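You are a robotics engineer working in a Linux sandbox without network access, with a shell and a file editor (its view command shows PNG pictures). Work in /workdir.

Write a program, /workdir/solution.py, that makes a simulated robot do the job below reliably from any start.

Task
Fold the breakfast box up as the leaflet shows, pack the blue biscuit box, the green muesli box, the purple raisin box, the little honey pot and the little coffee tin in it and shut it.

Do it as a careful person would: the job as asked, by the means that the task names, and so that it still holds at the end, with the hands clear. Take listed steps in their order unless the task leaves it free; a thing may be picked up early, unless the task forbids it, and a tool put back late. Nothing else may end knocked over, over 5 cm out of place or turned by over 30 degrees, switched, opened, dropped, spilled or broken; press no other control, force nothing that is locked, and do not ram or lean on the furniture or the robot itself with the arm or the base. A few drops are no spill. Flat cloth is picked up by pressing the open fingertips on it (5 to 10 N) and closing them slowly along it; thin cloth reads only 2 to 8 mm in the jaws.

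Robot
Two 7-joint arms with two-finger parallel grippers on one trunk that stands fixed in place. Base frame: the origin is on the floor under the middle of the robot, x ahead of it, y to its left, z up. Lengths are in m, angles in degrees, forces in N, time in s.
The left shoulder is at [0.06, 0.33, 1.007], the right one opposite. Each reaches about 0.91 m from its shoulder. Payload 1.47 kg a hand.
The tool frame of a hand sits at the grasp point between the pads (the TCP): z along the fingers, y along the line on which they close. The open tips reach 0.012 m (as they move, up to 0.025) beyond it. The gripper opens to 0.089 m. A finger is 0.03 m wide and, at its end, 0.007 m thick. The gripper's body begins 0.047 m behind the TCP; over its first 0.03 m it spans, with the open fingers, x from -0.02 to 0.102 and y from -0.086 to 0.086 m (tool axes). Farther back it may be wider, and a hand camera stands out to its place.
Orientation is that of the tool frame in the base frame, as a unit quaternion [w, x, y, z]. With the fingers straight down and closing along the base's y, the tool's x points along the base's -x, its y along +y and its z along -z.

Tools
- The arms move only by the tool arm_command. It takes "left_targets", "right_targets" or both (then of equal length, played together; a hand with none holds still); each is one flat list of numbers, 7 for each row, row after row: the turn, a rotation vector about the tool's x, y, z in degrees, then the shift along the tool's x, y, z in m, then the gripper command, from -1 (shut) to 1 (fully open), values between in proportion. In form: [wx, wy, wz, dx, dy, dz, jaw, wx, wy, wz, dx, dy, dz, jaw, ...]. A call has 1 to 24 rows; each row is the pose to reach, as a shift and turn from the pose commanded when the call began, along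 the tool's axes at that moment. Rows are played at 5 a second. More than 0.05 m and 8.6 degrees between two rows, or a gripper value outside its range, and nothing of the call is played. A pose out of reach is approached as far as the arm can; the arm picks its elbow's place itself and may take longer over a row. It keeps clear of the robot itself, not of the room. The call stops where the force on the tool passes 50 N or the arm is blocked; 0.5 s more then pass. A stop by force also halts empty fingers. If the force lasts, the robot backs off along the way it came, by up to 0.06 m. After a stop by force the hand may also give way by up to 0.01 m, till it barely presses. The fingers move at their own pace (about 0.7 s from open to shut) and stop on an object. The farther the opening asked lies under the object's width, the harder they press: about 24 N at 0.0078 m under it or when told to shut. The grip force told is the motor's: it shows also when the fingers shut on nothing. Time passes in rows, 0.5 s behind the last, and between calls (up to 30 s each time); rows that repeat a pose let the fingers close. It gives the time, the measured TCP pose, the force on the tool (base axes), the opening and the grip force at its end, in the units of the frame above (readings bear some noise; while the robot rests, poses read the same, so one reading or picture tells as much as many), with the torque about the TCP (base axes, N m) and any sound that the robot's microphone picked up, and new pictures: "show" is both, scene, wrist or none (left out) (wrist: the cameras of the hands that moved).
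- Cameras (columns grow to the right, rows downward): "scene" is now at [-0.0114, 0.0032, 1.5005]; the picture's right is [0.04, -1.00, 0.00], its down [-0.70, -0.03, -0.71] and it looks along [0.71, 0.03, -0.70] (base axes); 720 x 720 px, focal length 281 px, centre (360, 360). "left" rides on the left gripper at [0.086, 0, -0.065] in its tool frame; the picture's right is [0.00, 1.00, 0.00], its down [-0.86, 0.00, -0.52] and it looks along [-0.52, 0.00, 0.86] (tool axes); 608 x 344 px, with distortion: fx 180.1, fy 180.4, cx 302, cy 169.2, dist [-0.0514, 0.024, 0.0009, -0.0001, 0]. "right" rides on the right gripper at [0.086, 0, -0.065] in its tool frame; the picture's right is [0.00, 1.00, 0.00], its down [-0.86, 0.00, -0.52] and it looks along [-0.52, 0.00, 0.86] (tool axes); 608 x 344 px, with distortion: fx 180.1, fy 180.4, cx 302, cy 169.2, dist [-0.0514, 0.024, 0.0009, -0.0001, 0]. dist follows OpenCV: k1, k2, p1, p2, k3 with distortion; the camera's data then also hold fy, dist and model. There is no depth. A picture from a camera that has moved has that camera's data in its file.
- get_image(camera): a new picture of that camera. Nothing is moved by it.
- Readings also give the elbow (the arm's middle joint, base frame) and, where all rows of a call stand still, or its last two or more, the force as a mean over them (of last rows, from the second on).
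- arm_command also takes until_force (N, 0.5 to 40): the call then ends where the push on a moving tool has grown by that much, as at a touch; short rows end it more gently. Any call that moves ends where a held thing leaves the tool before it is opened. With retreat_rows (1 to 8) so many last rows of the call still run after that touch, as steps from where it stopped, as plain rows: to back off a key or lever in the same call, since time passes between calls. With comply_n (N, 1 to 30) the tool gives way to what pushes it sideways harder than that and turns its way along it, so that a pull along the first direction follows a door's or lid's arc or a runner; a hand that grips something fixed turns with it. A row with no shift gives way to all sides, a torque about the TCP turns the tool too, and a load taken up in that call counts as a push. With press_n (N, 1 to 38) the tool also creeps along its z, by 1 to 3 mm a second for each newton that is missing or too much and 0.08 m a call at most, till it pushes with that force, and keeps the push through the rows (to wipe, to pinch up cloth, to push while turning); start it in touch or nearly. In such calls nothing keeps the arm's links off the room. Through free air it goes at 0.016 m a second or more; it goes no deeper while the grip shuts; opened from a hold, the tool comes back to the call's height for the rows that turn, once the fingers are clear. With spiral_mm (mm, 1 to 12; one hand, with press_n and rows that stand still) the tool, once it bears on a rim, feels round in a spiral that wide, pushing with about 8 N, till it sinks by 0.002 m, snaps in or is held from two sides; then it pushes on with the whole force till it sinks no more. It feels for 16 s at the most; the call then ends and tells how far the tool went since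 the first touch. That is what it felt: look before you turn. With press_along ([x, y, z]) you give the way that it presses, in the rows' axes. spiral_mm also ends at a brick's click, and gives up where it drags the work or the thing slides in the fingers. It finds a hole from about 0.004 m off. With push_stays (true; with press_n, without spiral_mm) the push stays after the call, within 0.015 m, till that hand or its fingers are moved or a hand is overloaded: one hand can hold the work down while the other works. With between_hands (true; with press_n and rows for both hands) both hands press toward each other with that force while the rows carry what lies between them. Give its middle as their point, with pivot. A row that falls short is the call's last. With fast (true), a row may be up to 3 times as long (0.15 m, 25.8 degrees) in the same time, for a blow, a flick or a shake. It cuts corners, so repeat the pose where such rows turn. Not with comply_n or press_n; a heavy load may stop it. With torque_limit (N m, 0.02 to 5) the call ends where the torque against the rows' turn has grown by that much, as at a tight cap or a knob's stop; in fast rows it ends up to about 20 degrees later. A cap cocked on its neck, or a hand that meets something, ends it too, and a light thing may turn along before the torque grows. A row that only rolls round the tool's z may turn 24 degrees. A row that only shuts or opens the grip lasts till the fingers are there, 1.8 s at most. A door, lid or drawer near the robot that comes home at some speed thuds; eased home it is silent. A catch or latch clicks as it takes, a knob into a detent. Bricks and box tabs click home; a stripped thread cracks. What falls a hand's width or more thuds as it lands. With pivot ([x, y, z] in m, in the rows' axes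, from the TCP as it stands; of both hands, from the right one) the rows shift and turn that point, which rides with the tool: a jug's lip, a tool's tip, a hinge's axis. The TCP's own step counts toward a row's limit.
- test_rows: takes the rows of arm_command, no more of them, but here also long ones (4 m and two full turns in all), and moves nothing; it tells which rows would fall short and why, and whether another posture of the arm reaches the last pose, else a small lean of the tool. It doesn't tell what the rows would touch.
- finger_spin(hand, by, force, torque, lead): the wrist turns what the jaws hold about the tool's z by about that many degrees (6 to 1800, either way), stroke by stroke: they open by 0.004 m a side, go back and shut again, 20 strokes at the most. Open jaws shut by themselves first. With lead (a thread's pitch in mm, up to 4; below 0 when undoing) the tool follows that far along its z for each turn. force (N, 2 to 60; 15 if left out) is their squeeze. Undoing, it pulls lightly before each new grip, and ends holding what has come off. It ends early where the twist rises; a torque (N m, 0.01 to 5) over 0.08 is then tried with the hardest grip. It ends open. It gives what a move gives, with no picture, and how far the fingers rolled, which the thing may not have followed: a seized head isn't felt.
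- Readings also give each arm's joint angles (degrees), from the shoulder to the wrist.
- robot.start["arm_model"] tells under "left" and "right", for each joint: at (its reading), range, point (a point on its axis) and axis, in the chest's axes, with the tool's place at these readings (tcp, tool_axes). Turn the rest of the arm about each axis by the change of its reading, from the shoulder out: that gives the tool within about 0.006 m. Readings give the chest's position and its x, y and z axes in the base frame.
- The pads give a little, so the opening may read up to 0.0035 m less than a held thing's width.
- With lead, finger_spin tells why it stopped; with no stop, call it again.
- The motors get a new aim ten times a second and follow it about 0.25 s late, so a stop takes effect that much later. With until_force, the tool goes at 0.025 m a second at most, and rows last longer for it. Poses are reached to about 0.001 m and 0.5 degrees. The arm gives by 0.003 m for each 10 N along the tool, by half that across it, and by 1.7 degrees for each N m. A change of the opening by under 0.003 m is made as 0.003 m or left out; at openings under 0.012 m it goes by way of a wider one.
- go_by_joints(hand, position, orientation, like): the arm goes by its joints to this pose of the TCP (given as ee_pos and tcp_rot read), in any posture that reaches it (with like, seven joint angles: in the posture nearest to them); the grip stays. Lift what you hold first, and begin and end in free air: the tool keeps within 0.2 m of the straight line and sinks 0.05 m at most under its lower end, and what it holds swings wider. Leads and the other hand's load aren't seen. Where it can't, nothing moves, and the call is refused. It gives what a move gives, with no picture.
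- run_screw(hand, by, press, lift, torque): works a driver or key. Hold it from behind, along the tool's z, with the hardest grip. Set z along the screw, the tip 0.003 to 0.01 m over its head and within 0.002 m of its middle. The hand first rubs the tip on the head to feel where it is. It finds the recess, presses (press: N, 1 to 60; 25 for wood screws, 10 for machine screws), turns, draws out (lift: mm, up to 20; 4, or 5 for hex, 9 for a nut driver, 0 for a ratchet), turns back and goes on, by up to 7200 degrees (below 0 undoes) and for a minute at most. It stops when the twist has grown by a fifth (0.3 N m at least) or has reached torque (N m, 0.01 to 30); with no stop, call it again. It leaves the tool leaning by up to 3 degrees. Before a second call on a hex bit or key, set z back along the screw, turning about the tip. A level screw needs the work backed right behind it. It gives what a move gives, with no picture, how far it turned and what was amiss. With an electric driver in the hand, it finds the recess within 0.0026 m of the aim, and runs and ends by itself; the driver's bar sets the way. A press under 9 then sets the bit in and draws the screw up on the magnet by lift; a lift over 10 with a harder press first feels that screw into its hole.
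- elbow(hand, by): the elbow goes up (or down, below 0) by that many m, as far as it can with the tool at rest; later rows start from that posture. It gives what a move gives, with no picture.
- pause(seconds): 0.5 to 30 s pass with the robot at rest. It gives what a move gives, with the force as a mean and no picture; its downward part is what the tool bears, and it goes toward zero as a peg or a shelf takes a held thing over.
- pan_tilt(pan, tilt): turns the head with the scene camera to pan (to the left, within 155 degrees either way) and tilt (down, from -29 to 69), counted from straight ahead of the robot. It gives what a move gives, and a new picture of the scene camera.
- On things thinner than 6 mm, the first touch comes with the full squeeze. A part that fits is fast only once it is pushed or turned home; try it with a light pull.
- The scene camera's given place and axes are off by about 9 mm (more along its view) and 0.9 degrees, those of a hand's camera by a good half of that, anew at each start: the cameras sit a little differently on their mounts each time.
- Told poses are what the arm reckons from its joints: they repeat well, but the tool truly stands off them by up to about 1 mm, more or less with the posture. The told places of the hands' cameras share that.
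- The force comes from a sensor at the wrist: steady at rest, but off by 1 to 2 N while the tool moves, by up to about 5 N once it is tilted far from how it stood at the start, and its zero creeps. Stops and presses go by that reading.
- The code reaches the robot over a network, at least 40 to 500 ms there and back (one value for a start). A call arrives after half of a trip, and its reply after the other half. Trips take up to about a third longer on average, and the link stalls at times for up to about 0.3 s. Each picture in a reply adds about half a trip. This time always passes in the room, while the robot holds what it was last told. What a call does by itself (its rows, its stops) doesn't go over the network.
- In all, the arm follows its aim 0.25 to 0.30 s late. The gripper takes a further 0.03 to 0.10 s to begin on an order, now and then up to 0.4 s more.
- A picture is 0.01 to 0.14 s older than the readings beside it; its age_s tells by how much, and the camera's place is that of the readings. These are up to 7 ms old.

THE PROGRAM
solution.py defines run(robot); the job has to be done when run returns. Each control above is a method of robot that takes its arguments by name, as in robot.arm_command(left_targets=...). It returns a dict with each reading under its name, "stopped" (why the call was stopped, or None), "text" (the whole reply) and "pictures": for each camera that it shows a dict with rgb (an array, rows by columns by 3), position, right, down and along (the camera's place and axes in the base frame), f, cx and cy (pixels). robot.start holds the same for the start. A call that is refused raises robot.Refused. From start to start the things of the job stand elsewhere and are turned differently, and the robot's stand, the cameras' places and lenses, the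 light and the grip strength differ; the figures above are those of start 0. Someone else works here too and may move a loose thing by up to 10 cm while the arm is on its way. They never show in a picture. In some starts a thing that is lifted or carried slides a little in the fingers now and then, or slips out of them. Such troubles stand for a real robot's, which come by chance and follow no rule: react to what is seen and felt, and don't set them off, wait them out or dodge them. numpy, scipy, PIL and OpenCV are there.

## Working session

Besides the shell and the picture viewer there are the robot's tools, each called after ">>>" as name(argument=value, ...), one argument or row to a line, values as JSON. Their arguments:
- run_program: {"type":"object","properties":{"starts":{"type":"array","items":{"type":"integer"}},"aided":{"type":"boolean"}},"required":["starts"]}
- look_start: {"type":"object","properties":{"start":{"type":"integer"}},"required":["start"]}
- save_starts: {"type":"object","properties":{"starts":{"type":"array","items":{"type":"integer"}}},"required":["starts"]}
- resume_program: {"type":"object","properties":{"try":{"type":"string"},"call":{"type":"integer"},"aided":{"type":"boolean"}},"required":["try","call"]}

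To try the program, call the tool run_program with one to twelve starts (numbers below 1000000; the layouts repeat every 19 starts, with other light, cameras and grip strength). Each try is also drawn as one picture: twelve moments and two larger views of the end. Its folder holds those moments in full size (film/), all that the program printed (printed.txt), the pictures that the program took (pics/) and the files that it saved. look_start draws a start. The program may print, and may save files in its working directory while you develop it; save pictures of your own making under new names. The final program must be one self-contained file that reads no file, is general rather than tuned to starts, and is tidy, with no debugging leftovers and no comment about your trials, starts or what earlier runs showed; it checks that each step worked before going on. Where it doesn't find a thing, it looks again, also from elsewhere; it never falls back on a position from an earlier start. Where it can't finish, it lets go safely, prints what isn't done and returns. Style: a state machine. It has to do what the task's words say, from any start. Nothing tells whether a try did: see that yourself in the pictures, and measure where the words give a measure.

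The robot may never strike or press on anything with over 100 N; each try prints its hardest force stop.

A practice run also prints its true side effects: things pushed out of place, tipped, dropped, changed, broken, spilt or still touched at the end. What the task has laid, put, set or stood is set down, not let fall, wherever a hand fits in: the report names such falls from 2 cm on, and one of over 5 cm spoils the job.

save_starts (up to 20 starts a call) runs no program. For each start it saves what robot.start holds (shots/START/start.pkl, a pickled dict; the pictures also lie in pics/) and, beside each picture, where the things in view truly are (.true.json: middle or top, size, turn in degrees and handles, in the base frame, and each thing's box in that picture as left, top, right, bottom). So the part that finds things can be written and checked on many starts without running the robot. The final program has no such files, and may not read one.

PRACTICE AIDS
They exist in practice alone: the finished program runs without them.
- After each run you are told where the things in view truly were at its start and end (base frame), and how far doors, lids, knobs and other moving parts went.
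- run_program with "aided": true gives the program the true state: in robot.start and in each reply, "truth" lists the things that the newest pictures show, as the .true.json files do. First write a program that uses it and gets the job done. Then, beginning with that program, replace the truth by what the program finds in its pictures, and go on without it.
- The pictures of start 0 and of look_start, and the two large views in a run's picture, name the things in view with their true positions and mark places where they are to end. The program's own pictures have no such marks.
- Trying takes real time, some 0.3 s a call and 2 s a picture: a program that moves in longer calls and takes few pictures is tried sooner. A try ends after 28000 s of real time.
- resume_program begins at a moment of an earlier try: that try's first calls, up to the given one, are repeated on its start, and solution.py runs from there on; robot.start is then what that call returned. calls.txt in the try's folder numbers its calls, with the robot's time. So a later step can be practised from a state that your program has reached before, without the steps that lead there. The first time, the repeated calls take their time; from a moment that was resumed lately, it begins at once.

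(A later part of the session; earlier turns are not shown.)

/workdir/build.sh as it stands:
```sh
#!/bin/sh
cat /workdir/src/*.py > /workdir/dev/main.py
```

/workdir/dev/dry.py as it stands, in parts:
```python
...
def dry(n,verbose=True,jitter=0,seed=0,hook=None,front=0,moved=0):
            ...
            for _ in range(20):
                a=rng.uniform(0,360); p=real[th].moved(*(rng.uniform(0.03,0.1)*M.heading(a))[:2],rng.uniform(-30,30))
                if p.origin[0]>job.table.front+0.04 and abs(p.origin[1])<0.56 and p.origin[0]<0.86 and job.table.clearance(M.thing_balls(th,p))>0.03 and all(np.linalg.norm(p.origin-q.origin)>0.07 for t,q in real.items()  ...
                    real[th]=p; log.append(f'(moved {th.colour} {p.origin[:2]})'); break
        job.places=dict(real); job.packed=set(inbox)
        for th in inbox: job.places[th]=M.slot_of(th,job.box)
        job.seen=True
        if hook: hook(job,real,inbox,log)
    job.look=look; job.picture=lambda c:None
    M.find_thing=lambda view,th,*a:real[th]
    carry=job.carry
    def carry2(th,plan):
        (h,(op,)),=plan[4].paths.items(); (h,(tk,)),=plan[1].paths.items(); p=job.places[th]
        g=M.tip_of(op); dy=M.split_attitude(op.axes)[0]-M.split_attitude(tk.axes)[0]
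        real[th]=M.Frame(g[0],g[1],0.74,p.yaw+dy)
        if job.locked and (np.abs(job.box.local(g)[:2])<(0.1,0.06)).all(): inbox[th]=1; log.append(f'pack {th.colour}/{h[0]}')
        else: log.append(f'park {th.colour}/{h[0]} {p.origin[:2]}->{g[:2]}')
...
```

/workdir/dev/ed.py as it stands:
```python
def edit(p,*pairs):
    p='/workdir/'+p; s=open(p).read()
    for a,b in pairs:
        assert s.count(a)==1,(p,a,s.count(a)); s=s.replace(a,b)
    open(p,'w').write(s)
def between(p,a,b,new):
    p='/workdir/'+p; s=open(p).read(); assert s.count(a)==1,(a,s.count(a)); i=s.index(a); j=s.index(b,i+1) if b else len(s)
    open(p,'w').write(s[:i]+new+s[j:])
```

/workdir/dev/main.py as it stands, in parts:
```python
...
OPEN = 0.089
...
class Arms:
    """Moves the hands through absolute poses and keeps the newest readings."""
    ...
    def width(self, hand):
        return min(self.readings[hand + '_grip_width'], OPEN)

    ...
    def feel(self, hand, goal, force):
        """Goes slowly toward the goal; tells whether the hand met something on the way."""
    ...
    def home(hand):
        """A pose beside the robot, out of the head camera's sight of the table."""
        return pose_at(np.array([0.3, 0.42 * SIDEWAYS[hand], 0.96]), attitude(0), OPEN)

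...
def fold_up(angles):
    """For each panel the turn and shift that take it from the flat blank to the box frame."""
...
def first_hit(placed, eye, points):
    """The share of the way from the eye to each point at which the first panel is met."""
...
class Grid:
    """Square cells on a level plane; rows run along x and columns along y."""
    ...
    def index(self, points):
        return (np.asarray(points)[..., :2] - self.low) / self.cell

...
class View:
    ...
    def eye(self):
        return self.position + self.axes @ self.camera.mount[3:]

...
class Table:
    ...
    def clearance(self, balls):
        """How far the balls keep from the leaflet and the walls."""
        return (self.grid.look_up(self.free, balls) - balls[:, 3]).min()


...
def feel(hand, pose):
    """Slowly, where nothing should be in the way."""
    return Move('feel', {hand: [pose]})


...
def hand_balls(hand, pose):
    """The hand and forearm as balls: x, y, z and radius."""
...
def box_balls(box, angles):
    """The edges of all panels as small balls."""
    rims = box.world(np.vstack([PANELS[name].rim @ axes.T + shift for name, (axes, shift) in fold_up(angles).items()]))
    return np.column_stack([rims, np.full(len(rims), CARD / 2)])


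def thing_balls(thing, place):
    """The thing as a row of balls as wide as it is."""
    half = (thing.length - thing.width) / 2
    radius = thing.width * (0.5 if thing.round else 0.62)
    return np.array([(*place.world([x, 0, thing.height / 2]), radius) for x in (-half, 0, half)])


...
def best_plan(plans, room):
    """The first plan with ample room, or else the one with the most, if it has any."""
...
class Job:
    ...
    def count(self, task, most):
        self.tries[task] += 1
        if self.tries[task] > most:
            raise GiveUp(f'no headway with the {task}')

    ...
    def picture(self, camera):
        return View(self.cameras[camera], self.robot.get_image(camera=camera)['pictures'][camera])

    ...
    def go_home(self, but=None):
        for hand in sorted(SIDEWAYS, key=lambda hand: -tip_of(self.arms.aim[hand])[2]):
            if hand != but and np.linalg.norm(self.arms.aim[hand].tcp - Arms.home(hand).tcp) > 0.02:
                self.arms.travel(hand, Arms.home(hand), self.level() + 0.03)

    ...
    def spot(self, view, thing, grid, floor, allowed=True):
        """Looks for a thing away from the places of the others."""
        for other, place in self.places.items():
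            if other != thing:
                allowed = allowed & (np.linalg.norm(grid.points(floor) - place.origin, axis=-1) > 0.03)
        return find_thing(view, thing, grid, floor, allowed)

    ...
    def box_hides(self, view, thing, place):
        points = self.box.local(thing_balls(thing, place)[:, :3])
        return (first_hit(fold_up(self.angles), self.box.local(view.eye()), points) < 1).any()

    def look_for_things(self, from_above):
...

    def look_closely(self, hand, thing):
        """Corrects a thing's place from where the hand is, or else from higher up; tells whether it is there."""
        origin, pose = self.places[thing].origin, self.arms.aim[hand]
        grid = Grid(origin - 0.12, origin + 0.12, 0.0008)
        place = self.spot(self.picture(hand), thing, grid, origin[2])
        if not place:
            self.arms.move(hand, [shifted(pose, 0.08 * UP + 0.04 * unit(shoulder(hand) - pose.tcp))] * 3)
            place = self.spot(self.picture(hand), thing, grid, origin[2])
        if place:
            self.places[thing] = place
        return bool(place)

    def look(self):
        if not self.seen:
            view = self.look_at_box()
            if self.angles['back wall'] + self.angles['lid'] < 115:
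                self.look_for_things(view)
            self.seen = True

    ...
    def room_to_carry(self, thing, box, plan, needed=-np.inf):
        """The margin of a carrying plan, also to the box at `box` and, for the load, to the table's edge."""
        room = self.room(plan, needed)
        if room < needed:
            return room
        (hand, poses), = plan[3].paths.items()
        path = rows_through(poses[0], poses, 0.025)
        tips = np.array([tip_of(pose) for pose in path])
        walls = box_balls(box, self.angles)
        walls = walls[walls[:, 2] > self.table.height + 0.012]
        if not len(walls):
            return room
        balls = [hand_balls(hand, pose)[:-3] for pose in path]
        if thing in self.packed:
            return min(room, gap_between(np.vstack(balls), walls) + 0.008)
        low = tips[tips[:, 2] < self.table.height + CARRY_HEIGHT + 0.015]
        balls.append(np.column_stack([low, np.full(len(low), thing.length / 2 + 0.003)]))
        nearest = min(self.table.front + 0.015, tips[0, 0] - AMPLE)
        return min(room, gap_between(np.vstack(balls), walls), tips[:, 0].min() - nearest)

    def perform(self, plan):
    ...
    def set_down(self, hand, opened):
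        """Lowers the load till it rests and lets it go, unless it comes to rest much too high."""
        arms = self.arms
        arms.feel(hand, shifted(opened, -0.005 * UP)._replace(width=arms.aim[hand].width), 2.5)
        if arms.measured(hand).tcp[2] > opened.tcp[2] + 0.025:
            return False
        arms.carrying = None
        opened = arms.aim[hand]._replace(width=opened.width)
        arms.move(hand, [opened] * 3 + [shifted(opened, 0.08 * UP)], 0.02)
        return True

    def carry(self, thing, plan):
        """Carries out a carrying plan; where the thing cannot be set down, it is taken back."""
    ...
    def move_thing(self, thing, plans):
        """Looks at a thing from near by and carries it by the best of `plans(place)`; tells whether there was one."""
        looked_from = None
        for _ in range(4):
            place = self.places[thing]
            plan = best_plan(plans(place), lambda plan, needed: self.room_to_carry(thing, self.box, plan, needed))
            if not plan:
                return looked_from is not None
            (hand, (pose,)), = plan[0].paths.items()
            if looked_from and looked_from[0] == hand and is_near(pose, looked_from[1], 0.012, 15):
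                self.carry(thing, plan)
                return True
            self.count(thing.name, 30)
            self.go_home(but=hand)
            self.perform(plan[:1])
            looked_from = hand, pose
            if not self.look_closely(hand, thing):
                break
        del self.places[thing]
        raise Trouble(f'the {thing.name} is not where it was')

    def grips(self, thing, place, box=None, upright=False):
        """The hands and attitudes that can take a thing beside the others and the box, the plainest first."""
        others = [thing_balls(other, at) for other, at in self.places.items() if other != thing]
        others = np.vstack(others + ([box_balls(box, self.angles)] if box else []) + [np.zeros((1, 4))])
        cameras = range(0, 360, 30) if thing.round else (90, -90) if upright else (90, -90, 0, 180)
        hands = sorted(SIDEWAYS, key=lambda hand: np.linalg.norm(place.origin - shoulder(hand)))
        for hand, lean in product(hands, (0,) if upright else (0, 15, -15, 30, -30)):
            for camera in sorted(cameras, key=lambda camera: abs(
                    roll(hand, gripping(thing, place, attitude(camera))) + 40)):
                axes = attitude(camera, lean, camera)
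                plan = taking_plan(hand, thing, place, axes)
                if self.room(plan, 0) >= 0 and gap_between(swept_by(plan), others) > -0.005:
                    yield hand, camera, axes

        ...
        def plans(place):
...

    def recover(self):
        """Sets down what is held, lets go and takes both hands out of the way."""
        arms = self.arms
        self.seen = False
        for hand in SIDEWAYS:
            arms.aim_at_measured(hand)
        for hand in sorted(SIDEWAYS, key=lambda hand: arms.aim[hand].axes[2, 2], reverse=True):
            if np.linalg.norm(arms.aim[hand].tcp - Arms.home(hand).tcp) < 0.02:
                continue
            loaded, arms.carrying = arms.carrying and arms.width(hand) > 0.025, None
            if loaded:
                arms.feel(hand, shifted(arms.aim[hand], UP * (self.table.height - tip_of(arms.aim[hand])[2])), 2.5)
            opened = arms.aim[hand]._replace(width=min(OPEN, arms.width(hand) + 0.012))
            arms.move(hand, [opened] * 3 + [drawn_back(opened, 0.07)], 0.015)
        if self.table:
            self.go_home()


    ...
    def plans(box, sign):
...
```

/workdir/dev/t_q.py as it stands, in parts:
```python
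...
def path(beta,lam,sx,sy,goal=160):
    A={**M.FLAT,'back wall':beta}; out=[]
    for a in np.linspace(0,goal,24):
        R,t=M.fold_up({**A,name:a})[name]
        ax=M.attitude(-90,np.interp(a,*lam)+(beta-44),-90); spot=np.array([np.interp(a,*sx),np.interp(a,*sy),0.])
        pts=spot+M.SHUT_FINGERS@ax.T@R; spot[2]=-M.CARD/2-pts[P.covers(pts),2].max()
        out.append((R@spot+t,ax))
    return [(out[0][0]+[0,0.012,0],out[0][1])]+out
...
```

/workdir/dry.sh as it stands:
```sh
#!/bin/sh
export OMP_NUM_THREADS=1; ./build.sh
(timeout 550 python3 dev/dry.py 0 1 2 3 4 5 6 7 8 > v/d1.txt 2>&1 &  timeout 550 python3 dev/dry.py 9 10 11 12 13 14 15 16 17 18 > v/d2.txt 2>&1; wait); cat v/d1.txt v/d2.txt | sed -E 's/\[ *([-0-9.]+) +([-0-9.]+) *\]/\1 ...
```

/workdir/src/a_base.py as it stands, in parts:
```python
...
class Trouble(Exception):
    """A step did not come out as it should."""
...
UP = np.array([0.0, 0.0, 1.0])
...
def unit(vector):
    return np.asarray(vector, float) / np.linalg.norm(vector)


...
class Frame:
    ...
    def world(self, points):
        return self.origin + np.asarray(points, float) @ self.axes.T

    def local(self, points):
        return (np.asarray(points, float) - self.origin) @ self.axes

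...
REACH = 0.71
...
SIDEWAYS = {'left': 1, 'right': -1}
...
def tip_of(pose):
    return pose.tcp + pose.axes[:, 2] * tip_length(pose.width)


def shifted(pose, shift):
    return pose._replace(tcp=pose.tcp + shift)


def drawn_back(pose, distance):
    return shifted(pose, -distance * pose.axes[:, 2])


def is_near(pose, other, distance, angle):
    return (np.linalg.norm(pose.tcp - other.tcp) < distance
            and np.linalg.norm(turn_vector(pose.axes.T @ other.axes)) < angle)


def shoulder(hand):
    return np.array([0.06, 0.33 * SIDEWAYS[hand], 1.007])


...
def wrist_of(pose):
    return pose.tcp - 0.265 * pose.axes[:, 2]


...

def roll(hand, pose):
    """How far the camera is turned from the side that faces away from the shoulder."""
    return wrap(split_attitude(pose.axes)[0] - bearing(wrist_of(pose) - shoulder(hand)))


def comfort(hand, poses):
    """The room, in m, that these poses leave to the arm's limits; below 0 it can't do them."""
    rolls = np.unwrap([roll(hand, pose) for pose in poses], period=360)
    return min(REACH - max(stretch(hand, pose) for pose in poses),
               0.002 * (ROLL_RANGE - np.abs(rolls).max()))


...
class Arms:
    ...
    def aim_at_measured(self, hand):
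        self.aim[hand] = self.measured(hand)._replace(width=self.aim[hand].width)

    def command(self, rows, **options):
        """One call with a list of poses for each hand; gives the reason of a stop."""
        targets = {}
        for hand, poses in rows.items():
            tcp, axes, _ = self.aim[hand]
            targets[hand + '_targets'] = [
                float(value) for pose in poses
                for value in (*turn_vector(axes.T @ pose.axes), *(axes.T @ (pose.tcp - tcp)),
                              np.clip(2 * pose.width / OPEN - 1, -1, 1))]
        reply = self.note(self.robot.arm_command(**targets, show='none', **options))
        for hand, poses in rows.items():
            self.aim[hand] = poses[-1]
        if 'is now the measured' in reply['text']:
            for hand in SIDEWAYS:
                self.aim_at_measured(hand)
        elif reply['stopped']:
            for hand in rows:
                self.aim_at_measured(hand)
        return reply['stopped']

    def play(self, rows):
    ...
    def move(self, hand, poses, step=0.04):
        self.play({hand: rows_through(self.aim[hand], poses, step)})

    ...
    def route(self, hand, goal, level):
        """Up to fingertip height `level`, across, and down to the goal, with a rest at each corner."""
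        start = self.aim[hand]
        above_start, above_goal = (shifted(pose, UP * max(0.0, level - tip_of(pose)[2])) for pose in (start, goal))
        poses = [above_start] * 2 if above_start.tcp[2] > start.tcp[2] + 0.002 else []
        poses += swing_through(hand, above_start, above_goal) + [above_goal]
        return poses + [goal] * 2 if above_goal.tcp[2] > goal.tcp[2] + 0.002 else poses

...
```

View /workdir/v/a.png

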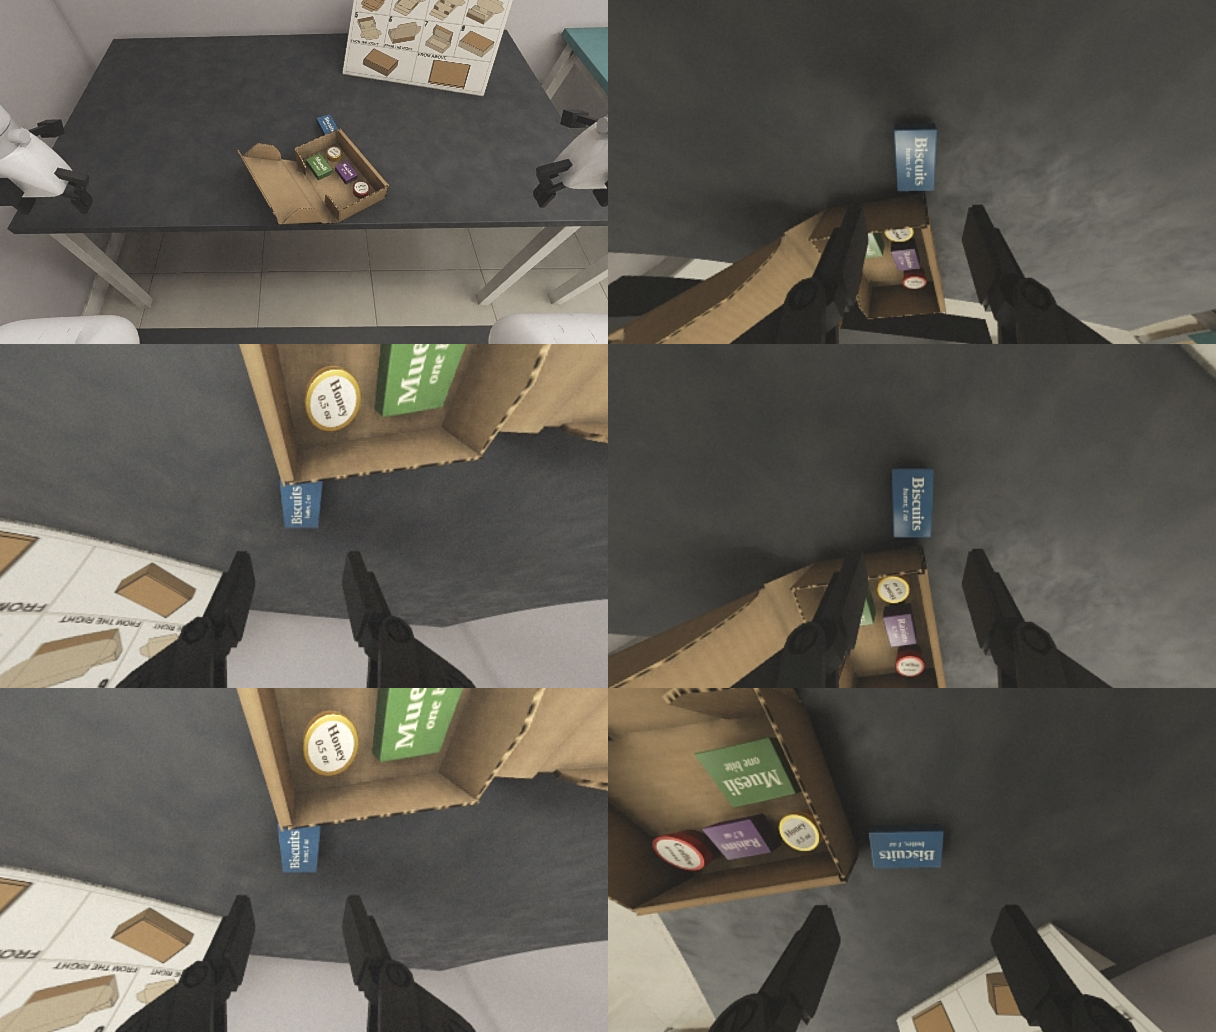

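```bash
cd /workdir && cp -r src v/src_053 && cat > /tmp/e.py <<'EOF'
import sys; sys.path.insert(0,'dev')
from ed import *
edit('src/a_base.py',
('''def roll(hand, pose):''','''def within_reach(hand, pose):
    """The pose, drawn level toward the shoulder as far as the arm's length demands."""
    way = wrist_of(pose) - shoulder(hand)
    excess = np.hypot(*way[:2]) - np.sqrt(max(0.0, REACH ** 2 - way[2] ** 2))
    return shifted(pose, -max(0.0, excess) * unit(way * [1, 1, 0]))


def roll(hand, pose):'''),
('''        if 'is now the measured' in reply['text']:
            for hand in SIDEWAYS:
                self.aim_at_measured(hand)
        elif reply['stopped']:
            for hand in rows:
                self.aim_at_measured(hand)
        return reply['stopped']
''','''        short = re.search(r'\\w+ hand out of reach', reply['text'])
        if 'is now the measured' in reply['text']:
            for hand in SIDEWAYS:
                self.aim_at_measured(hand)
        elif reply['stopped'] or short:
            for hand in rows:
                self.aim_at_measured(hand)
        if short and not reply['stopped']:
            raise Trouble('the ' + short.group())
        return reply['stopped']
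'''),
('''        above_start, above_goal = (shifted(pose, UP * max(0.0, level - tip_of(pose)[2])) for pose in (start, goal))
''','''        above_start, above_goal = (within_reach(hand, shifted(pose, UP * max(0.0, level - tip_of(pose)[2])))
                                   for pose in (start, goal))
'''))
edit('src/d_job.py',
('''        points = self.box.local(thing_balls(thing, place)[:, :3])
        return (first_hit(fold_up(self.angles), self.box.local(view.eye()), points) < 1).any()
''','''        """Whether the box stands between the camera and a part of the thing's top."""
        top = place.world([(x * thing.length, y * thing.width, thing.height) for x, y in product((-0.4, 0.4), repeat=2)])
        return (first_hit(fold_up(self.angles), self.box.local(view.eye()), self.box.local(top)) < 1).any()
'''),
(between('src/d_job.py','    def look_closely','    def look(self)'),'''    def look_closely(self, hand, thing):
        """Corrects a thing's place from where the hand is, or else from higher up; tells whether it may be there."""
        known, pose = self.places[thing], self.arms.aim[hand]
        grid = Grid(known.origin - 0.12, known.origin + 0.12, 0.0008)
        for higher in (False, True):
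            if higher:
                self.arms.move(hand, [shifted(pose, 0.08 * UP + 0.04 * unit(shoulder(hand) - pose.tcp))] * 3)
            view = self.picture(hand)
            place = self.spot(view, thing, grid, known.origin[2])
            hidden = self.box_hides(view, thing, place or known)
            if place and not hidden:
                self.places[thing] = place
                return True
        return hidden

'''),
('''        walls = box_balls(box, self.angles)
        walls = walls[walls[:, 2] > self.table.height + 0.012]
        if not len(walls):
            return room
        balls = [hand_balls(hand, pose)[:-3] for pose in path]
''','''        balls = [hand_balls(hand, pose)[:-3] for pose in path]
        room = min(room, comfort(hand, poses), self.table.clearance(np.vstack(balls)) - 0.005)
        walls = box_balls(box, self.angles)
        walls = walls[walls[:, 2] > self.table.height + 0.012]
        if not len(walls):
            return room
'''),
(between('src/d_job.py','        looked_from = None\n','    def grips'),'''        looked_from = None
        for looks in range(4):
            place = self.places[thing]
            plan = best_plan(plans(place), lambda plan, needed: self.room_to_carry(thing, self.box, plan, needed))
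            if not plan:
                return looks > 0
            (hand, (pose,)), = plan[0].paths.items()
            self.go_home(but=hand)
            if looks == 3 or looked_from and looked_from[0] == hand and is_near(pose, looked_from[1], 0.012, 15):
                break
            self.count(thing.name, 30)
            self.perform(plan[:1])
            looked_from = hand, pose
            if not self.look_closely(hand, thing):
                del self.places[thing]
                raise Trouble(f'the {thing.name} is not where it was')
        self.carry(thing, plan)
        return True

'''),
('''arms.move(hand, [opened] * 3 + [drawn_back(opened, 0.07)], 0.015)''','''arms.move(hand, [opened] * 3 + [within_reach(hand, drawn_back(opened, 0.07))], 0.015)'''),
('''arms.move(hand, [opened] * 3 + [shifted(opened, 0.08 * UP)], 0.02)''','''arms.move(hand, [opened] * 3 + [within_reach(hand, shifted(opened, 0.08 * UP))], 0.02)'''))
EOF
cat dev/ed.py; python3 /tmp/e.py && ./build.sh && awk 'length>120' dev/main.py
```

```text
def edit(p,*pairs):
    p='/workdir/'+p; s=open(p).read()
    for a,b in pairs:
        assert s.count(a)==1,(p,a,s.count(a)); s=s.replace(a,b)
    open(p,'w').write(s)
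def between(p,a,b,new):
    p='/workdir/'+p; s=open(p).read(); assert s.count(a)==1,(a,s.count(a)); i=s.index(a); j=s.index(b,i+1) if b else len(s)
    open(p,'w').write(s[:i]+new+s[j:])Traceback (most recent call last):
  File "/tmp/e.py", line 41, in <module>
    (between('src/d_job.py','    def look_closely','    def look(self)'),'''    def look_closely(self, hand, thing):
     ~~~~~~~^^^^^^^^^^^^^^^^^^^^^^^^^^^^^^^^^^^^^^^^^^^^^^^^^^^^^^^^^^^^
TypeError: between() missing 1 required positional argument: 'new'
```

```bash
cd /workdir && python3 - <<'EOF'
s=open('/tmp/e.py').read()
i=s.index("edit('src/a_base.py'"); j=s.index("edit('src/d_job.py'")
s=s[:i]+'''def between(p,a,b):
    t=open(p).read(); i=t.index(a); return t[i:t.index(b,i+1)]
'''+s[j:]
exec(s)
EOF
./build.sh && awk 'length>120' dev/main.py; cat stub.sh
```

```text
        top = place.world([(x * thing.length, y * thing.width, thing.height) for x, y in product((-0.4, 0.4), repeat=2)])
#!/bin/sh
./build.sh
cat > solution.py <<F
import sys; sys.path.insert(0,'/workdir/dev'); sys.dont_write_bytecode=True
import harness
def run(robot): harness.go(robot,$1)
F
```

```bash
cd /workdir && python3 - <<'EOF'
import sys; sys.path.insert(0,'dev')
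from ed import *
edit('src/d_job.py',
('''        top = place.world([(x * thing.length, y * thing.width, thing.height) for x, y in product((-0.4, 0.4), repeat=2)])
''','''        top = place.world([(x * thing.length, y * thing.width, thing.height) for x in (-0.4, 0.4) for y in (-0.4, 0.4)])
'''))
between('src/d_job.py','    def recover(self):',None,'''    def release(self, hand):
        """Sets down what the hand holds, lets go and backs off."""
        arms = self.arms
        loaded, arms.carrying = arms.carrying and arms.width(hand) > 0.025, None
        if loaded:
            arms.feel(hand, shifted(arms.aim[hand], UP * (self.table.height - tip_of(arms.aim[hand])[2])), 2.5)
        opened = arms.aim[hand]._replace(width=min(OPEN, arms.width(hand) + 0.012))
        arms.move(hand, [opened] * 3 + [within_reach(hand, drawn_back(opened, 0.07))], 0.015)

    def recover(self):
        """Frees both hands, the flatter one first, and takes them out of the way."""
        arms = self.arms
        self.seen = False
        for hand in SIDEWAYS:
            arms.aim_at_measured(hand)
        for hand in sorted(SIDEWAYS, key=lambda hand: arms.aim[hand].axes[2, 2], reverse=True):
            if np.linalg.norm(arms.aim[hand].tcp - Arms.home(hand).tcp) > 0.02:
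                with suppress(Trouble):
                    self.release(hand)
        if self.table:
            self.go_home()
''')
EOF
./build.sh && awk 'length>120' dev/main.py; sed -i 's/job.look=look; job.picture=lambda c:None/job.look=look; job.picture=lambda c:None; job.box_hides=lambda *a:False/' dev/dry.py; ./dry.sh
```

```text
0 OK cpu 2/0 rows 2165 front .427 box .688,-.184 69 park blue/l .635,.131->.69,.39 box .552,-.1 -30 box .552,-.1 0 park red/l .615,.241->.6,.48 box .532,-.04 0 box .552,-.1 0 #lid_edges box .552,-.1 40 #packing green/r gold/r box .552,-.04 -75 blue/l purple/l red/l #shutting box .552,-.1 0
1 OK cpu 8/7 rows 2040 front .394 box .54,-.076 -108 park blue/l .628,.173->.6,.36 park green/r .472,-.298->.57,-.45 park purple/l .702,.077->.72,.33 park red/l .521,.215->.48,.36 box .519,-.1 0 #lid_edges box .499,-.13 0 #packing green/r gold/r box .519,-.04 -75 blue/l purple/l red/l #shutting box .519,-.1 0
2 OK cpu 1/0 rows 2109 front .435 box .577,. -63 park green/r .678,-.27->.69,-.42 box .56,-.1 0 box .54,-.04 0 #lid_edges box .56,-.1 40 #packing green/r park gold/r .819,-.132->.72,-.42 gold/r park red/l .843,.34->.72,.45 box .56,-.04 -75 blue/l purple/l red/l #shutting box .56,-.1 0
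3 OK cpu 12/10 rows 2087 front .394 box .554,.089 -115 park blue/l .617,.302->.66,.42 park gold/r .609,-.217->.66,-.42 box .519,-.1 0 park green/r .687,-.219->.54,-.45 #lid_edges box .499,-.13 0 #packing green/r gold/r park purple/l .782,.273->.72,.51 box .499,-.2 -90 blue/l purple/l red/l #shutting box .519,-.1 0
4 OK cpu 2/0 rows 1970 front .394 box .588,-.153 -101 park blue/l .489,.08->.48,.36 park purple/l .575,.2->.6,.36 park red/l .649,.052->.72,.36 box .519,-.1 0 #lid_edges box .499,-.13 0 #packing green/r gold/r box .519,-.04 -75 blue/l purple/l red/l #shutting box .519,-.1 0
5 OK cpu 2/1 rows 2068 front .348 box .504,-.097 -108 park blue/l .515,.135->.54,.36 park purple/l .605,.107->.69,.36 park red/r .773,.02->.66,-.45 box .49,-.1 0 park gold/r .508,-.329->.51,-.45 #lid_edges #packing green/r gold/r red/r box .49,-.04 -75 blue/l purple/l #shutting box .49,-.1 0
6 OK cpu 1/0 rows 2131 front .444 box .58,-.097 -84 park blue/l .592,.131->.63,.36 park purple/l .689,.126->.51,.36 park red/l .788,.119->.72,.42 box .569,-.1 0 box .549,. 0 box .569,-.1 0 #lid_edges box .569,-.1 40 #packing green/r gold/r box .569,-.04 -75 blue/l purple/l red/l #shutting box .569,-.1 0
7 OK cpu 2/1 rows 1864 front .394 box .59,.08 -86 park green/r .602,-.195->.66,-.42 box .499,-.13 0 park gold/r .511,-.354->.51,-.48 #lid_edges #packing green/r gold/r box .539,. -60 blue/l purple/l red/l #shutting box .519,-.1 0
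8 OK cpu 1/0 rows 1952 front .398 box .571,-.028 -63 park green/r .585,-.259->.72,-.42 park red/l .471,.196->.63,.39 box .523,-.1 0 #lid_edges box .523,-.1 40 #packing blue/l green/r purple/l gold/r red/l #shutting box .523,-.1 0
9 OK cpu 2/1 rows 1782 front .336 box .5,-.082 -84 box .49,-.1 0 #lid_edges #packing green/r gold/r park red/l .778,.092->.72,.36 box .49,-.07 -75 blue/l purple/l red/l #shutting box .49,-.1 0
10 OK cpu 5/3 rows 2230 front .415 box .601,-.032 -82 park blue/l .603,.197->.6,.39 park green/r .589,-.287->.6,-.45 box .52,-.1 0 #lid_edges box .54,-.1 40 #packing blue/l red/l park purple/l .811,.197->.72,.36 purple/l park gold/r .716,-.296->.48,-.42 box .52,.08 -90 green/r gold/r #shutting box .54,-.1 0
11 OK cpu 2/0 rows 2089 front .431 box .586,.031 -98 park purple/l .711,.213->.72,.42 box .556,-.1 0 box .536,-.04 0 box .556,-.1 0 #lid_edges box .556,-.1 40 #packing park green/r .773,-.315->.69,-.45 green/r park gold/r .785,-.402->.72,-.42 gold/r box .556,-.04 -75 blue/l purple/l red/l #shutting box .556,-.1 0
12 OK cpu 1/0 rows 1968 front .381 box .563,-.067 -105 park purple/l .497,.175->.57,.36 park red/l .606,.177->.69,.36 box .506,-.1 0 #lid_edges box .506,-.1 20 #packing gold/r park green/r .786,-.328->.72,-.39 green/r box .506,-.04 -75 blue/l purple/l red/l #shutting box .506,-.1 0
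13 OK cpu 4/2 rows 2173 front .431 box .633,-.192 2 box .582,-.16 2 park blue/l .546,.18->.69,.39 box .536,-.13 2 box .576,-.1 -60 box .556,-.1 0 box .536,-.04 0 #lid_edges box .556,-.1 40 #packing gold/r park green/r .762,-.481->.72,-.48 green/r box .556,-.07 -75 blue/l purple/l red/l #shutting box .556,-.1 0
14 OK cpu 1/0 rows 1933 front .381 box .552,-.001 -119 park purple/l .66,.207->.6,.45 park gold/r .576,-.233->.54,-.45 box .506,-.1 0 #lid_edges box .506,-.1 20 #packing green/r gold/r box .506,-.04 -75 blue/l purple/l red/l #shutting box .506,-.1 0
15 OK cpu 2/0 rows 1962 front .315 box .531,-.179 -106 park blue/l .613,.145->.57,.36 park purple/l .442,.134->.45,.36 park red/l .635,.034->.69,.36 box .49,-.1 0 #lid_edges #packing gold/r park green/r .671,-.461->.63,-.54 green/r box .49,-.04 -75 blue/l purple/l red/l #shutting box .49,-.1 0
16 OK cpu 2/1 rows 1841 front .390 box .553,.071 -106 park gold/r .534,-.218->.54,-.45 box .515,-.1 0 #lid_edges box .515,-.1 20 #packing green/r gold/r box .535,-.04 -75 blue/l purple/l red/l #shutting box .515,-.1 0
17 OK cpu 2/0 rows 1903 front .327 box .591,-.033 -114 park gold/r .46,-.189->.45,-.45 park green/r .381,-.17->.57,-.45 park red/l .536,.198->.54,.36 box .49,-.1 0 #lid_edges #packing green/r gold/r box .49,-.04 -75 blue/l purple/l red/l #shutting box .49,-.1 0
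18 OK cpu 3/1 rows 2139 front .319 box .6,-.204 153 park blue/l .629,.071->.57,.36 park red/l .423,.042->.42,.36 box .51,-.1 0 #lid_edges box .49,-.1 20 #packing gold/r park green/r .719,-.528->.57,-.509 green/r park purple/l .718,.039->.72,.36 box .49,-.04 -75 blue/l purple/l red/l #shutting box .49,-.1 0
```

```bash
cd /workdir && ./stub.sh "" && cat solution.py && cp dev/main.py v/main_054.py
```

```text
import sys; sys.path.insert(0,'/workdir/dev'); sys.dont_write_bytecode=True
import harness
def run(robot): harness.go(robot,)
```

>>> run_program(
  starts=[144,145,149,152],
  aided=true,
)

```text
start 144: the program ran to its end; ended at 1221 s after 443 calls; force stops 0; side effects: none; picture: runs/054_start144/film.png
truly, at the start (base frame, m): breakfast box middle [0.586, 0.031, 0.741], turned -98.0 degrees; blue biscuit box middle [0.504, 0.311, 0.75], turned 95.0 degrees; breakfast box inside top [0.588, 0.031, 0.743], turned -98.0 degrees; green muesli box middle [0.773, -0.315, 0.75], turned 84.0 degrees; purple raisin box middle [0.711, 0.213, 0.749], turned 43.0 degrees; little honey pot middle [0.785, -0.402, 0.75], turned -39.0 degrees; little coffee tin middle [0.635, 0.349, 0.75], turned -98.0 degrees; breakfast box left front ear middle [0.512, 0.169, 0.741], turned to -0.0 degrees (shut 90.0, open 0.0); breakfast box inner wall middle [0.44, 0.052, 0.741], turned to -0.0 degrees (shut 90.0, open 0.0); breakfast box wall top middle [0.467, 0.048, 0.741], turned to -0.0 degrees (shut 90.0, open 0.0); breakfast box front wall middle [0.495, 0.044, 0.741], turned to -0.0 degrees (shut 90.0, open 0.0); breakfast box left side middle [0.604, 0.157, 0.741], turned to 0.0 degrees (shut 90.0, open 0.0); breakfast box right front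 ear middle [0.477, -0.081, 0.741], turned to -0.0 degrees (shut 90.0, open 0.0); breakfast box left back ear middle [0.694, 0.144, 0.741], turned to 0.0 degrees (shut 90.0, open 0.0); breakfast box back wall middle [0.677, 0.018, 0.741], turned to -0.0 degrees (shut 90.0, open 0.0); breakfast box right side middle [0.569, -0.094, 0.741], turned to 0.0 degrees (shut 90.0, open 0.0)
truly, at the end (base frame, m): breakfast box middle [0.559, -0.102, 0.741], turned -1.0 degrees; blue biscuit box middle [0.519, -0.075, 0.753], turned -1.0 degrees; breakfast box inside top [0.559, -0.1, 0.743], turned -1.0 degrees; green muesli box middle [0.606, -0.077, 0.753], turned -1.0 degrees; purple raisin box middle [0.56, -0.126, 0.752], turned -1.0 degrees; little honey pot middle [0.622, -0.129, 0.753], turned -69.0 degrees; little coffee tin middle [0.497, -0.125, 0.753], turned -159.0 degrees; breakfast box wall top middle [0.558, -0.165, 0.792], turned to 87.4 degrees (shut 90.0, open 0.0); breakfast box left side middle [0.457, -0.1, 0.767], turned to 89.6 degrees (shut 90.0, open 0.0); breakfast box left lid wing middle [0.462, -0.097, 0.773], turned to 90.8 degrees (shut 90.0, open 0.0); breakfast box front wall middle [0.558, -0.168, 0.767], turned to 89.4 degrees (shut 90.0, open 0.0); breakfast box inner wall middle [0.558, -0.161, 0.767], turned to 91.8 degrees (shut 90.0, open 0.0); breakfast box lid flap middle [0.558, -0.157, 0.771], turned to 88.4 degrees (shut 90.0, open 0.0)
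truly, parts that move: breakfast box left front ear turns from 90 (shut) to 0 (open) degrees: -0 at the start, -2.4 to 141.3 on the way, 89.6 at the end; breakfast box inner wall turns from 90 (shut) to 0 (open) degrees: -0 at the start, -0 to 108.8 on the way, 91.8 at the end; breakfast box wall top turns from 90 (shut) to 0 (open) degrees: -0 at the start, -0 to 98.2 on the way, 87.4 at the end; breakfast box front wall turns from 90 (shut) to 0 (open) degrees: -0 at the start, -0.8 to 90.6 on the way, 89.4 at the end; breakfast box left side turns from 90 (shut) to 0 (open) degrees: 0 at the start, 0 to 135.6 on the way, 89.6 at the end; breakfast box right front ear turns from 90 (shut) to 0 (open) degrees: -0 at the start, -2.6 to 149.3 on the way, 89.6 at the end; breakfast box left back ear turns from 90 (shut) to 0 (open) degrees: 0 at the start, -2.4 to 150.9 on the way, 89.5 at the end; breakfast box back wall turns from 90 (shut) to 0 (open) degrees: -0 at the start, -1.4 to 90.5 on the way, 88.4 at the end

start 145: the program ran to its end; ended at 1174 s after 420 calls; force stops 0; side effects: none; picture: runs/054_start145/film.png
truly, at the start (base frame, m): breakfast box middle [0.563, -0.067, 0.741], turned -105.0 degrees; blue biscuit box middle [0.465, 0.262, 0.75], turned -152.0 degrees; breakfast box inside top [0.564, -0.068, 0.743], turned -105.0 degrees; green muesli box middle [0.786, -0.328, 0.75], turned -38.0 degrees; purple raisin box middle [0.497, 0.175, 0.749], turned -71.0 degrees; little honey pot middle [0.627, -0.491, 0.75], turned -101.0 degrees; little coffee tin middle [0.606, 0.177, 0.75], turned 144.0 degrees; breakfast box right side middle [0.529, -0.189, 0.741], turned to 0.0 degrees (shut 90.0, open 0.0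); breakfast box right front ear middle [0.44, -0.164, 0.741], turned to -0.0 degrees (shut 90.0, open 0.0); breakfast box right back ear middle [0.617, -0.213, 0.741], turned to 0.0 degrees (shut 90.0, open 0.0); breakfast box left front ear middle [0.507, 0.079, 0.741], turned to -0.0 degrees (shut 90.0, open 0.0); breakfast box right lid wing middle [0.707, -0.227, 0.741], turned to 0.0 degrees (shut 90.0, open 0.0); breakfast box front wall middle [0.474, -0.043, 0.741], turned to -0.0 degrees (shut 90.0, open 0.0); breakfast box inner wall middle [0.42, -0.028, 0.741], turned to -0.0 degrees (shut 90.0, open 0.0); breakfast box wall top middle [0.447, -0.035, 0.741], turned to -0.0 degrees (shut 90.0, open 0.0); breakfast box left side middle [0.596, 0.055, 0.741], turned to 0.0 degrees (shut 90.0, open 0.0)
truly, at the end (base frame, m): breakfast box middle [0.51, -0.099, 0.741], turned 0.0 degrees; blue biscuit box middle [0.469, -0.073, 0.753], turned 180.0 degrees; breakfast box inside top [0.51, -0.097, 0.743], turned 0.0 degrees; green muesli box middle [0.558, -0.073, 0.753], turned 0.0 degrees; purple raisin box middle [0.512, -0.121, 0.752], turned -180.0 degrees; little honey pot middle [0.573, -0.124, 0.753], turned -130.0 degrees; little coffee tin middle [0.45, -0.124, 0.753], turned 80.0 degrees; breakfast box wall top middle [0.51, -0.162, 0.792], turned to 87.0 degrees (shut 90.0, open 0.0); breakfast box front wall middle [0.51, -0.165, 0.767], turned to 89.4 degrees (shut 90.0, open 0.0); breakfast box inner wall middle [0.51, -0.158, 0.767], turned to 92.1 degrees (shut 90.0, open 0.0); breakfast box lid flap middle [0.51, -0.154, 0.772], turned to 88.7 degrees (shut 90.0, open 0.0); breakfast box left side middle [0.408, -0.098, 0.767], turned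 to 89.2 degrees (shut 90.0, open 0.0); breakfast box left lid wing middle [0.414, -0.095, 0.774], turned to 91.3 degrees (shut 90.0, open 0.0); breakfast box lid middle [0.51, -0.092, 0.792], turned to 91.0 degrees (shut 90.0, open 0.0)
truly, parts that move: breakfast box right side turns from 90 (shut) to 0 (open) degrees: 0 at the start, 0 to 134.6 on the way, 89.2 at the end; breakfast box right front ear turns from 90 (shut) to 0 (open) degrees: -0 at the start, -0.9 to 143.7 on the way, 89.6 at the end; breakfast box right back ear turns from 90 (shut) to 0 (open) degrees: 0 at the start, -0.8 to 150.4 on the way, 89.5 at the end; breakfast box left front ear turns from 90 (shut) to 0 (open) degrees: -0 at the start, -2.1 to 145.1 on the way, 89.6 at the end; breakfast box right lid wing turns from 90 (shut) to 0 (open) degrees: 0 at the start, 0 to 143.8 on the way, 87.8 at the end; breakfast box front wall turns from 90 (shut) to 0 (open) degrees: -0 at the start, -0.3 to 90.6 on the way, 89.4 at the end; breakfast box inner wall turns from 90 (shut) to 0 (open) degrees: -0 at the start, -0 to 108.8 on the way, 92.1 at the end; breakfast box wall top turns from 90 (shut) to 0 (open) degrees: -0 at the start, -0 to 97.9 on the way, 87 at the end

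start 149: the program ran to its end; ended at 1126 s after 418 calls; force stops 0; side effects: none; picture: runs/054_start149/film.png
truly, at the start (base frame, m): breakfast box middle [0.553, 0.071, 0.741], turned -106.0 degrees; blue biscuit box middle [0.521, 0.355, 0.75], turned 18.0 degrees; breakfast box inside top [0.554, 0.071, 0.743], turned -106.0 degrees; green muesli box middle [0.723, -0.302, 0.75], turned 89.0 degrees; purple raisin box middle [0.641, 0.411, 0.749], turned 34.0 degrees; little honey pot middle [0.534, -0.218, 0.75], turned 148.0 degrees; little coffee tin middle [0.723, 0.251, 0.75], turned 178.0 degrees; breakfast box right front ear middle [0.429, -0.025, 0.741], turned to -0.0 degrees (shut 90.0, open 0.0); breakfast box right side middle [0.518, -0.051, 0.741], turned to 0.0 degrees (shut 90.0, open 0.0); breakfast box right back ear middle [0.605, -0.076, 0.741], turned to 0.0 degrees (shut 90.0, open 0.0); breakfast box left front ear middle [0.499, 0.218, 0.741], turned to -0.0 degrees (shut 90.0, open 0.0); breakfast box inner wall middle [0.41, 0.112, 0.741], turned to -0.0 degrees (shut 90.0, open 0.0); breakfast box wall top middle [0.437, 0.104, 0.741], turned to -0.0 degrees (shut 90.0, open 0.0); breakfast box front wall middle [0.464, 0.096, 0.741], turned to -0.0 degrees (shut 90.0, open 0.0); breakfast box left side middle [0.588, 0.193, 0.741], turned to 0.0 degrees (shut 90.0, open 0.0); breakfast box right lid wing middle [0.695, -0.09, 0.741], turned to 0.0 degrees (shut 90.0, open 0.0)
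truly, at the end (base frame, m): breakfast box middle [0.511, -0.103, 0.741], turned -1.0 degrees; blue biscuit box middle [0.47, -0.079, 0.753], turned 180.0 degrees; breakfast box inside top [0.511, -0.101, 0.743], turned -1.0 degrees; green muesli box middle [0.558, -0.08, 0.753], turned 0.0 degrees; purple raisin box middle [0.511, -0.129, 0.752], turned -1.0 degrees; little honey pot middle [0.573, -0.129, 0.753], turned 118.0 degrees; little coffee tin middle [0.45, -0.128, 0.753], turned 177.0 degrees; breakfast box wall top middle [0.51, -0.167, 0.792], turned to 87.2 degrees (shut 90.0, open 0.0); breakfast box front wall middle [0.51, -0.17, 0.767], turned to 89.4 degrees (shut 90.0, open 0.0); breakfast box inner wall middle [0.51, -0.163, 0.767], turned to 92.0 degrees (shut 90.0, open 0.0); breakfast box lid flap middle [0.51, -0.158, 0.772], turned to 87.5 degrees (shut 90.0, open 0.0); breakfast box left side middle [0.409, -0.102, 0.767], turned to 89.4 degrees (shut 90.0, open 0.0); breakfast box left lid wing middle [0.415, -0.098, 0.773], turned to 91.8 degrees (shut 90.0, open 0.0); breakfast box lid middle [0.511, -0.096, 0.792], turned to 92.1 degrees (shut 90.0, open 0.0)
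truly, parts that move: breakfast box right front ear turns from 90 (shut) to 0 (open) degrees: -0 at the start, -1.3 to 145.4 on the way, 89.6 at the end; breakfast box right side turns from 90 (shut) to 0 (open) degrees: 0 at the start, 0 to 134.9 on the way, 89.3 at the end; breakfast box right back ear turns from 90 (shut) to 0 (open) degrees: 0 at the start, -1.3 to 152.1 on the way, 89.4 at the end; breakfast box left front ear turns from 90 (shut) to 0 (open) degrees: -0 at the start, -2.5 to 144.8 on the way, 89.6 at the end; breakfast box inner wall turns from 90 (shut) to 0 (open) degrees: -0 at the start, -0 to 109.5 on the way, 92 at the end; breakfast box wall top turns from 90 (shut) to 0 (open) degrees: -0 at the start, -0 to 98.3 on the way, 87.2 at the end; breakfast box front wall turns from 90 (shut) to 0 (open) degrees: -0 at the start, -0.7 to 90.8 on the way, 89.4 at the end; breakfast box left side turns from 90 (shut) to 0 (open) degrees: 0 at the start, 0 to 135.7 on the way, 89.4 at the end

start 152: the program ran to its end; ended at 1332 s after 403 calls; force stops 0; side effects: none; picture: runs/054_start152/film.png
truly, at the start (base frame, m): breakfast box middle [0.688, -0.184, 0.741], turned 69.0 degrees; blue biscuit box middle [0.635, 0.131, 0.75], turned -9.0 degrees; breakfast box inside top [0.686, -0.183, 0.743], turned 69.0 degrees; green muesli box middle [0.705, -0.433, 0.75], turned 91.0 degrees; purple raisin box middle [0.58, 0.374, 0.749], turned -167.0 degrees; little honey pot middle [0.623, -0.404, 0.75], turned 122.0 degrees; little coffee tin middle [0.615, 0.241, 0.75], turned -127.0 degrees; breakfast box left lid wing middle [0.477, -0.227, 0.741], turned to 0.0 degrees (shut 90.0, open 0.0); breakfast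 box lid flap middle [0.445, -0.091, 0.741], turned to 0.0 degrees (shut 90.0, open 0.0); breakfast box left back ear middle [0.557, -0.269, 0.741], turned to 0.0 degrees (shut 90.0, open 0.0); breakfast box lid middle [0.521, -0.12, 0.741], turned to -0.0 degrees (shut 90.0, open 0.0); breakfast box back wall middle [0.602, -0.151, 0.741], turned to -0.0 degrees (shut 90.0, open 0.0); breakfast box left side middle [0.642, -0.302, 0.741], turned to 0.0 degrees (shut 90.0, open 0.0); breakfast box right lid wing middle [0.56, -0.011, 0.741], turned to 0.0 degrees (shut 90.0, open 0.0); breakfast box right back ear middle [0.648, -0.033, 0.741], turned to 0.0 degrees (shut 90.0, open 0.0)
truly, at the end (base frame, m): breakfast box middle [0.555, -0.103, 0.741], turned -1.0 degrees; blue biscuit box middle [0.514, -0.078, 0.753], turned -1.0 degrees; breakfast box inside top [0.555, -0.102, 0.743], turned -1.0 degrees; green muesli box middle [0.603, -0.08, 0.753], turned -1.0 degrees; purple raisin box middle [0.555, -0.132, 0.752], turned 179.0 degrees; little honey pot middle [0.617, -0.132, 0.753], turned 92.0 degrees; little coffee tin middle [0.495, -0.13, 0.753], turned -159.0 degrees; breakfast box wall top middle [0.554, -0.167, 0.792], turned to 86.9 degrees (shut 90.0, open 0.0); breakfast box left side middle [0.454, -0.102, 0.767], turned to 89.2 degrees (shut 90.0, open 0.0); breakfast box left lid wing middle [0.459, -0.099, 0.773], turned to 91.9 degrees (shut 90.0, open 0.0); breakfast box front wall middle [0.554, -0.17, 0.767], turned to 89.4 degrees (shut 90.0, open 0.0); breakfast box inner wall middle [0.555, -0.163, 0.767], turned to 92.3 degrees (shut 90.0, open 0.0); breakfast box lid flap middle [0.555, -0.159, 0.772], turned to 88.6 degrees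 (shut 90.0, open 0.0); breakfast box lid middle [0.555, -0.097, 0.792], turned to 91.2 degrees (shut 90.0, open 0.0)
truly, parts that move: breakfast box left lid wing turns from 90 (shut) to 0 (open) degrees: 0 at the start, 0 to 154.9 on the way, 91.9 at the end; breakfast box lid flap turns from 90 (shut) to 0 (open) degrees: 0 at the start, -0.5 to 114.1 on the way, 88.6 at the end; breakfast box left back ear turns from 90 (shut) to 0 (open) degrees: 0 at the start, -0.8 to 152.1 on the way, 89.5 at the end; breakfast box lid turns from 90 (shut) to 0 (open) degrees: -0 at the start, -1.3 to 91.2 on the way, 91.2 at the end; breakfast box back wall turns from 90 (shut) to 0 (open) degrees: -0 at the start, -1.4 to 90.5 on the way, 88.3 at the end; breakfast box left side turns from 90 (shut) to 0 (open) degrees: 0 at the start, 0 to 134.6 on the way, 89.2 at the end; breakfast box right lid wing turns from 90 (shut) to 0 (open) degrees: 0 at the start, 0 to 154.9 on the way, 91.8 at the end; breakfast box right back ear turns from 90 (shut) to 0 (open) degrees: 0 at the start, -2 to 150.9 on the way, 89.5 at the end
```

```bash
cd /workdir; cp -r src v/src_054; python3 dev/scan.py '054_*' | cut -c1-220 | head -90; for r in runs/054_*; do echo $r; grep "^   box" $r/log.txt | sed -E 's/.*err \[[^]]*\] [-0-9.]+//' | grep -v '^$' | tr '\n' '|'; echo; tail -2 $r/log.txt; done
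```

```text
# 054_start144 The box is folded, packed and shut. end t=1221 real=2999 cpu=74
   table 0.7403 | Trouble in locking the front wall: the right hand has not got hold | 188:front_wall:heard: click, click | Trouble in packing the things: the right hand has not got hold
   err [2.2 1.6 0.6] angles lbE=84/90 tries {'raisin': 2, 'the': 6, 'muesli': 3, 'honey': 2}
# 054_start145 The box is folded, packed and shut. end t=1174 real=2933 cpu=65
   table 0.7413 | 177:front_wall:(right hand): left | 178:front_wall:(right hand): left | 187:front_wall:heard: click, click | 339:packing:(left hand): left | Trouble in packing the things: the blue biscuit box slipped o
   err [1.8 2.7 0.7] angles rbE=84/90 lbE=84/90 tries {'raisin': 2, 'coffee': 2, 'the': 4, 'muesli': 2, 'biscuit': 2}
# 054_start149 The box is folded, packed and shut. end t=1126 real=2858 cpu=61
   table 0.7404 | 171:front_wall:heard: click, click | 318:packing:(left hand): left | Trouble in packing the things: the blue biscuit box slipped out of the fingers | 319:packing:(left hand): touch | 347:packing:(left h
   err [2.4 2.4 0.7] angles  tries {'honey': 2, 'the': 4, 'biscuit': 2, 'raisin': 2}
# 054_start152 The box is folded, packed and shut. end t=1332 real=3121 cpu=67
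   table 0.7408 | Trouble in folding the ears in: the left hand has not got hold | 191:front_wall:(right hand): left | 200:front_wall:heard: click, click
   err [2.2 2.  0.8] angles  tries {'biscuit': 2, 'the': 7, 'coffee': 2}
runs/054_start144
 rS=80/80| lS=80/80| rfE=85/87 lfE=83/82| rbE=86/89 lbE=84/88| FW=89/90 WT=86/76 IW=89/103 rS=89/88 rfE=98/90 lS=92/90 lfE=95/90| FW=88/89 WT=99/91 IW=81/88 rS=89/89 rfE=97/90 lS=90/90 lfE=97/90| BW=44/43| lW=91/91| rW=86/87| FL=43/45| BW=87/88 LID=92/91 FL=50/88 lbE=84/90|
The box is folded, packed and shut.
end t=1221 real=2999 cpu=74
runs/054_start145
 rS=81/79| lS=80/80| rfE=83/83 lfE=87/84| rbE=84/88 lbE=84/88| FW=90/89 WT=87/90 IW=90/89 rS=89/89 rfE=98/90 lS=91/89 lfE=99/90| BW=43/43 lbE=84/88| lW=92/92| rW=85/85| FL=45/45| BW=87/88 LID=92/91 FL=52/89 rbE=84/90 lbE=84/90|
The box is folded, packed and shut.
end t=1174 real=2933 cpu=65
runs/054_start149
 rS=81/80| lS=80/80| rfE=84/85 lfE=85/84| rbE=86/89 lbE=87/88| FW=89/89 WT=87/93 IW=90/86 rS=90/90 rfE=98/90 lS=89/90 lfE=99/90| BW=44/44| lW=91/92| rW=89/91| FL=43/46| BW=87/87 LID=92/92 FL=50/88|
The box is folded, packed and shut.
end t=1126 real=2858 cpu=61
runs/054_start152
 lS=81/80| rS=80/80| rfE=82/84 lfE=86/85| rbE=86/88 lbE=86/90| FW=89/89 WT=87/91 IW=90/89 rS=90/89 rfE=97/90 lS=90/89 lfE=92/90| BW=43/44| lW=92/92| rW=90/92| FL=43/45| BW=36/40| BW=36/40| BW=36/40| BW=36/40| BW=36/40| BW=87/88 LID=92/91 FL=50/89|
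The box is folded, packed and shut.
end t=1332 real=3121 cpu=67
```

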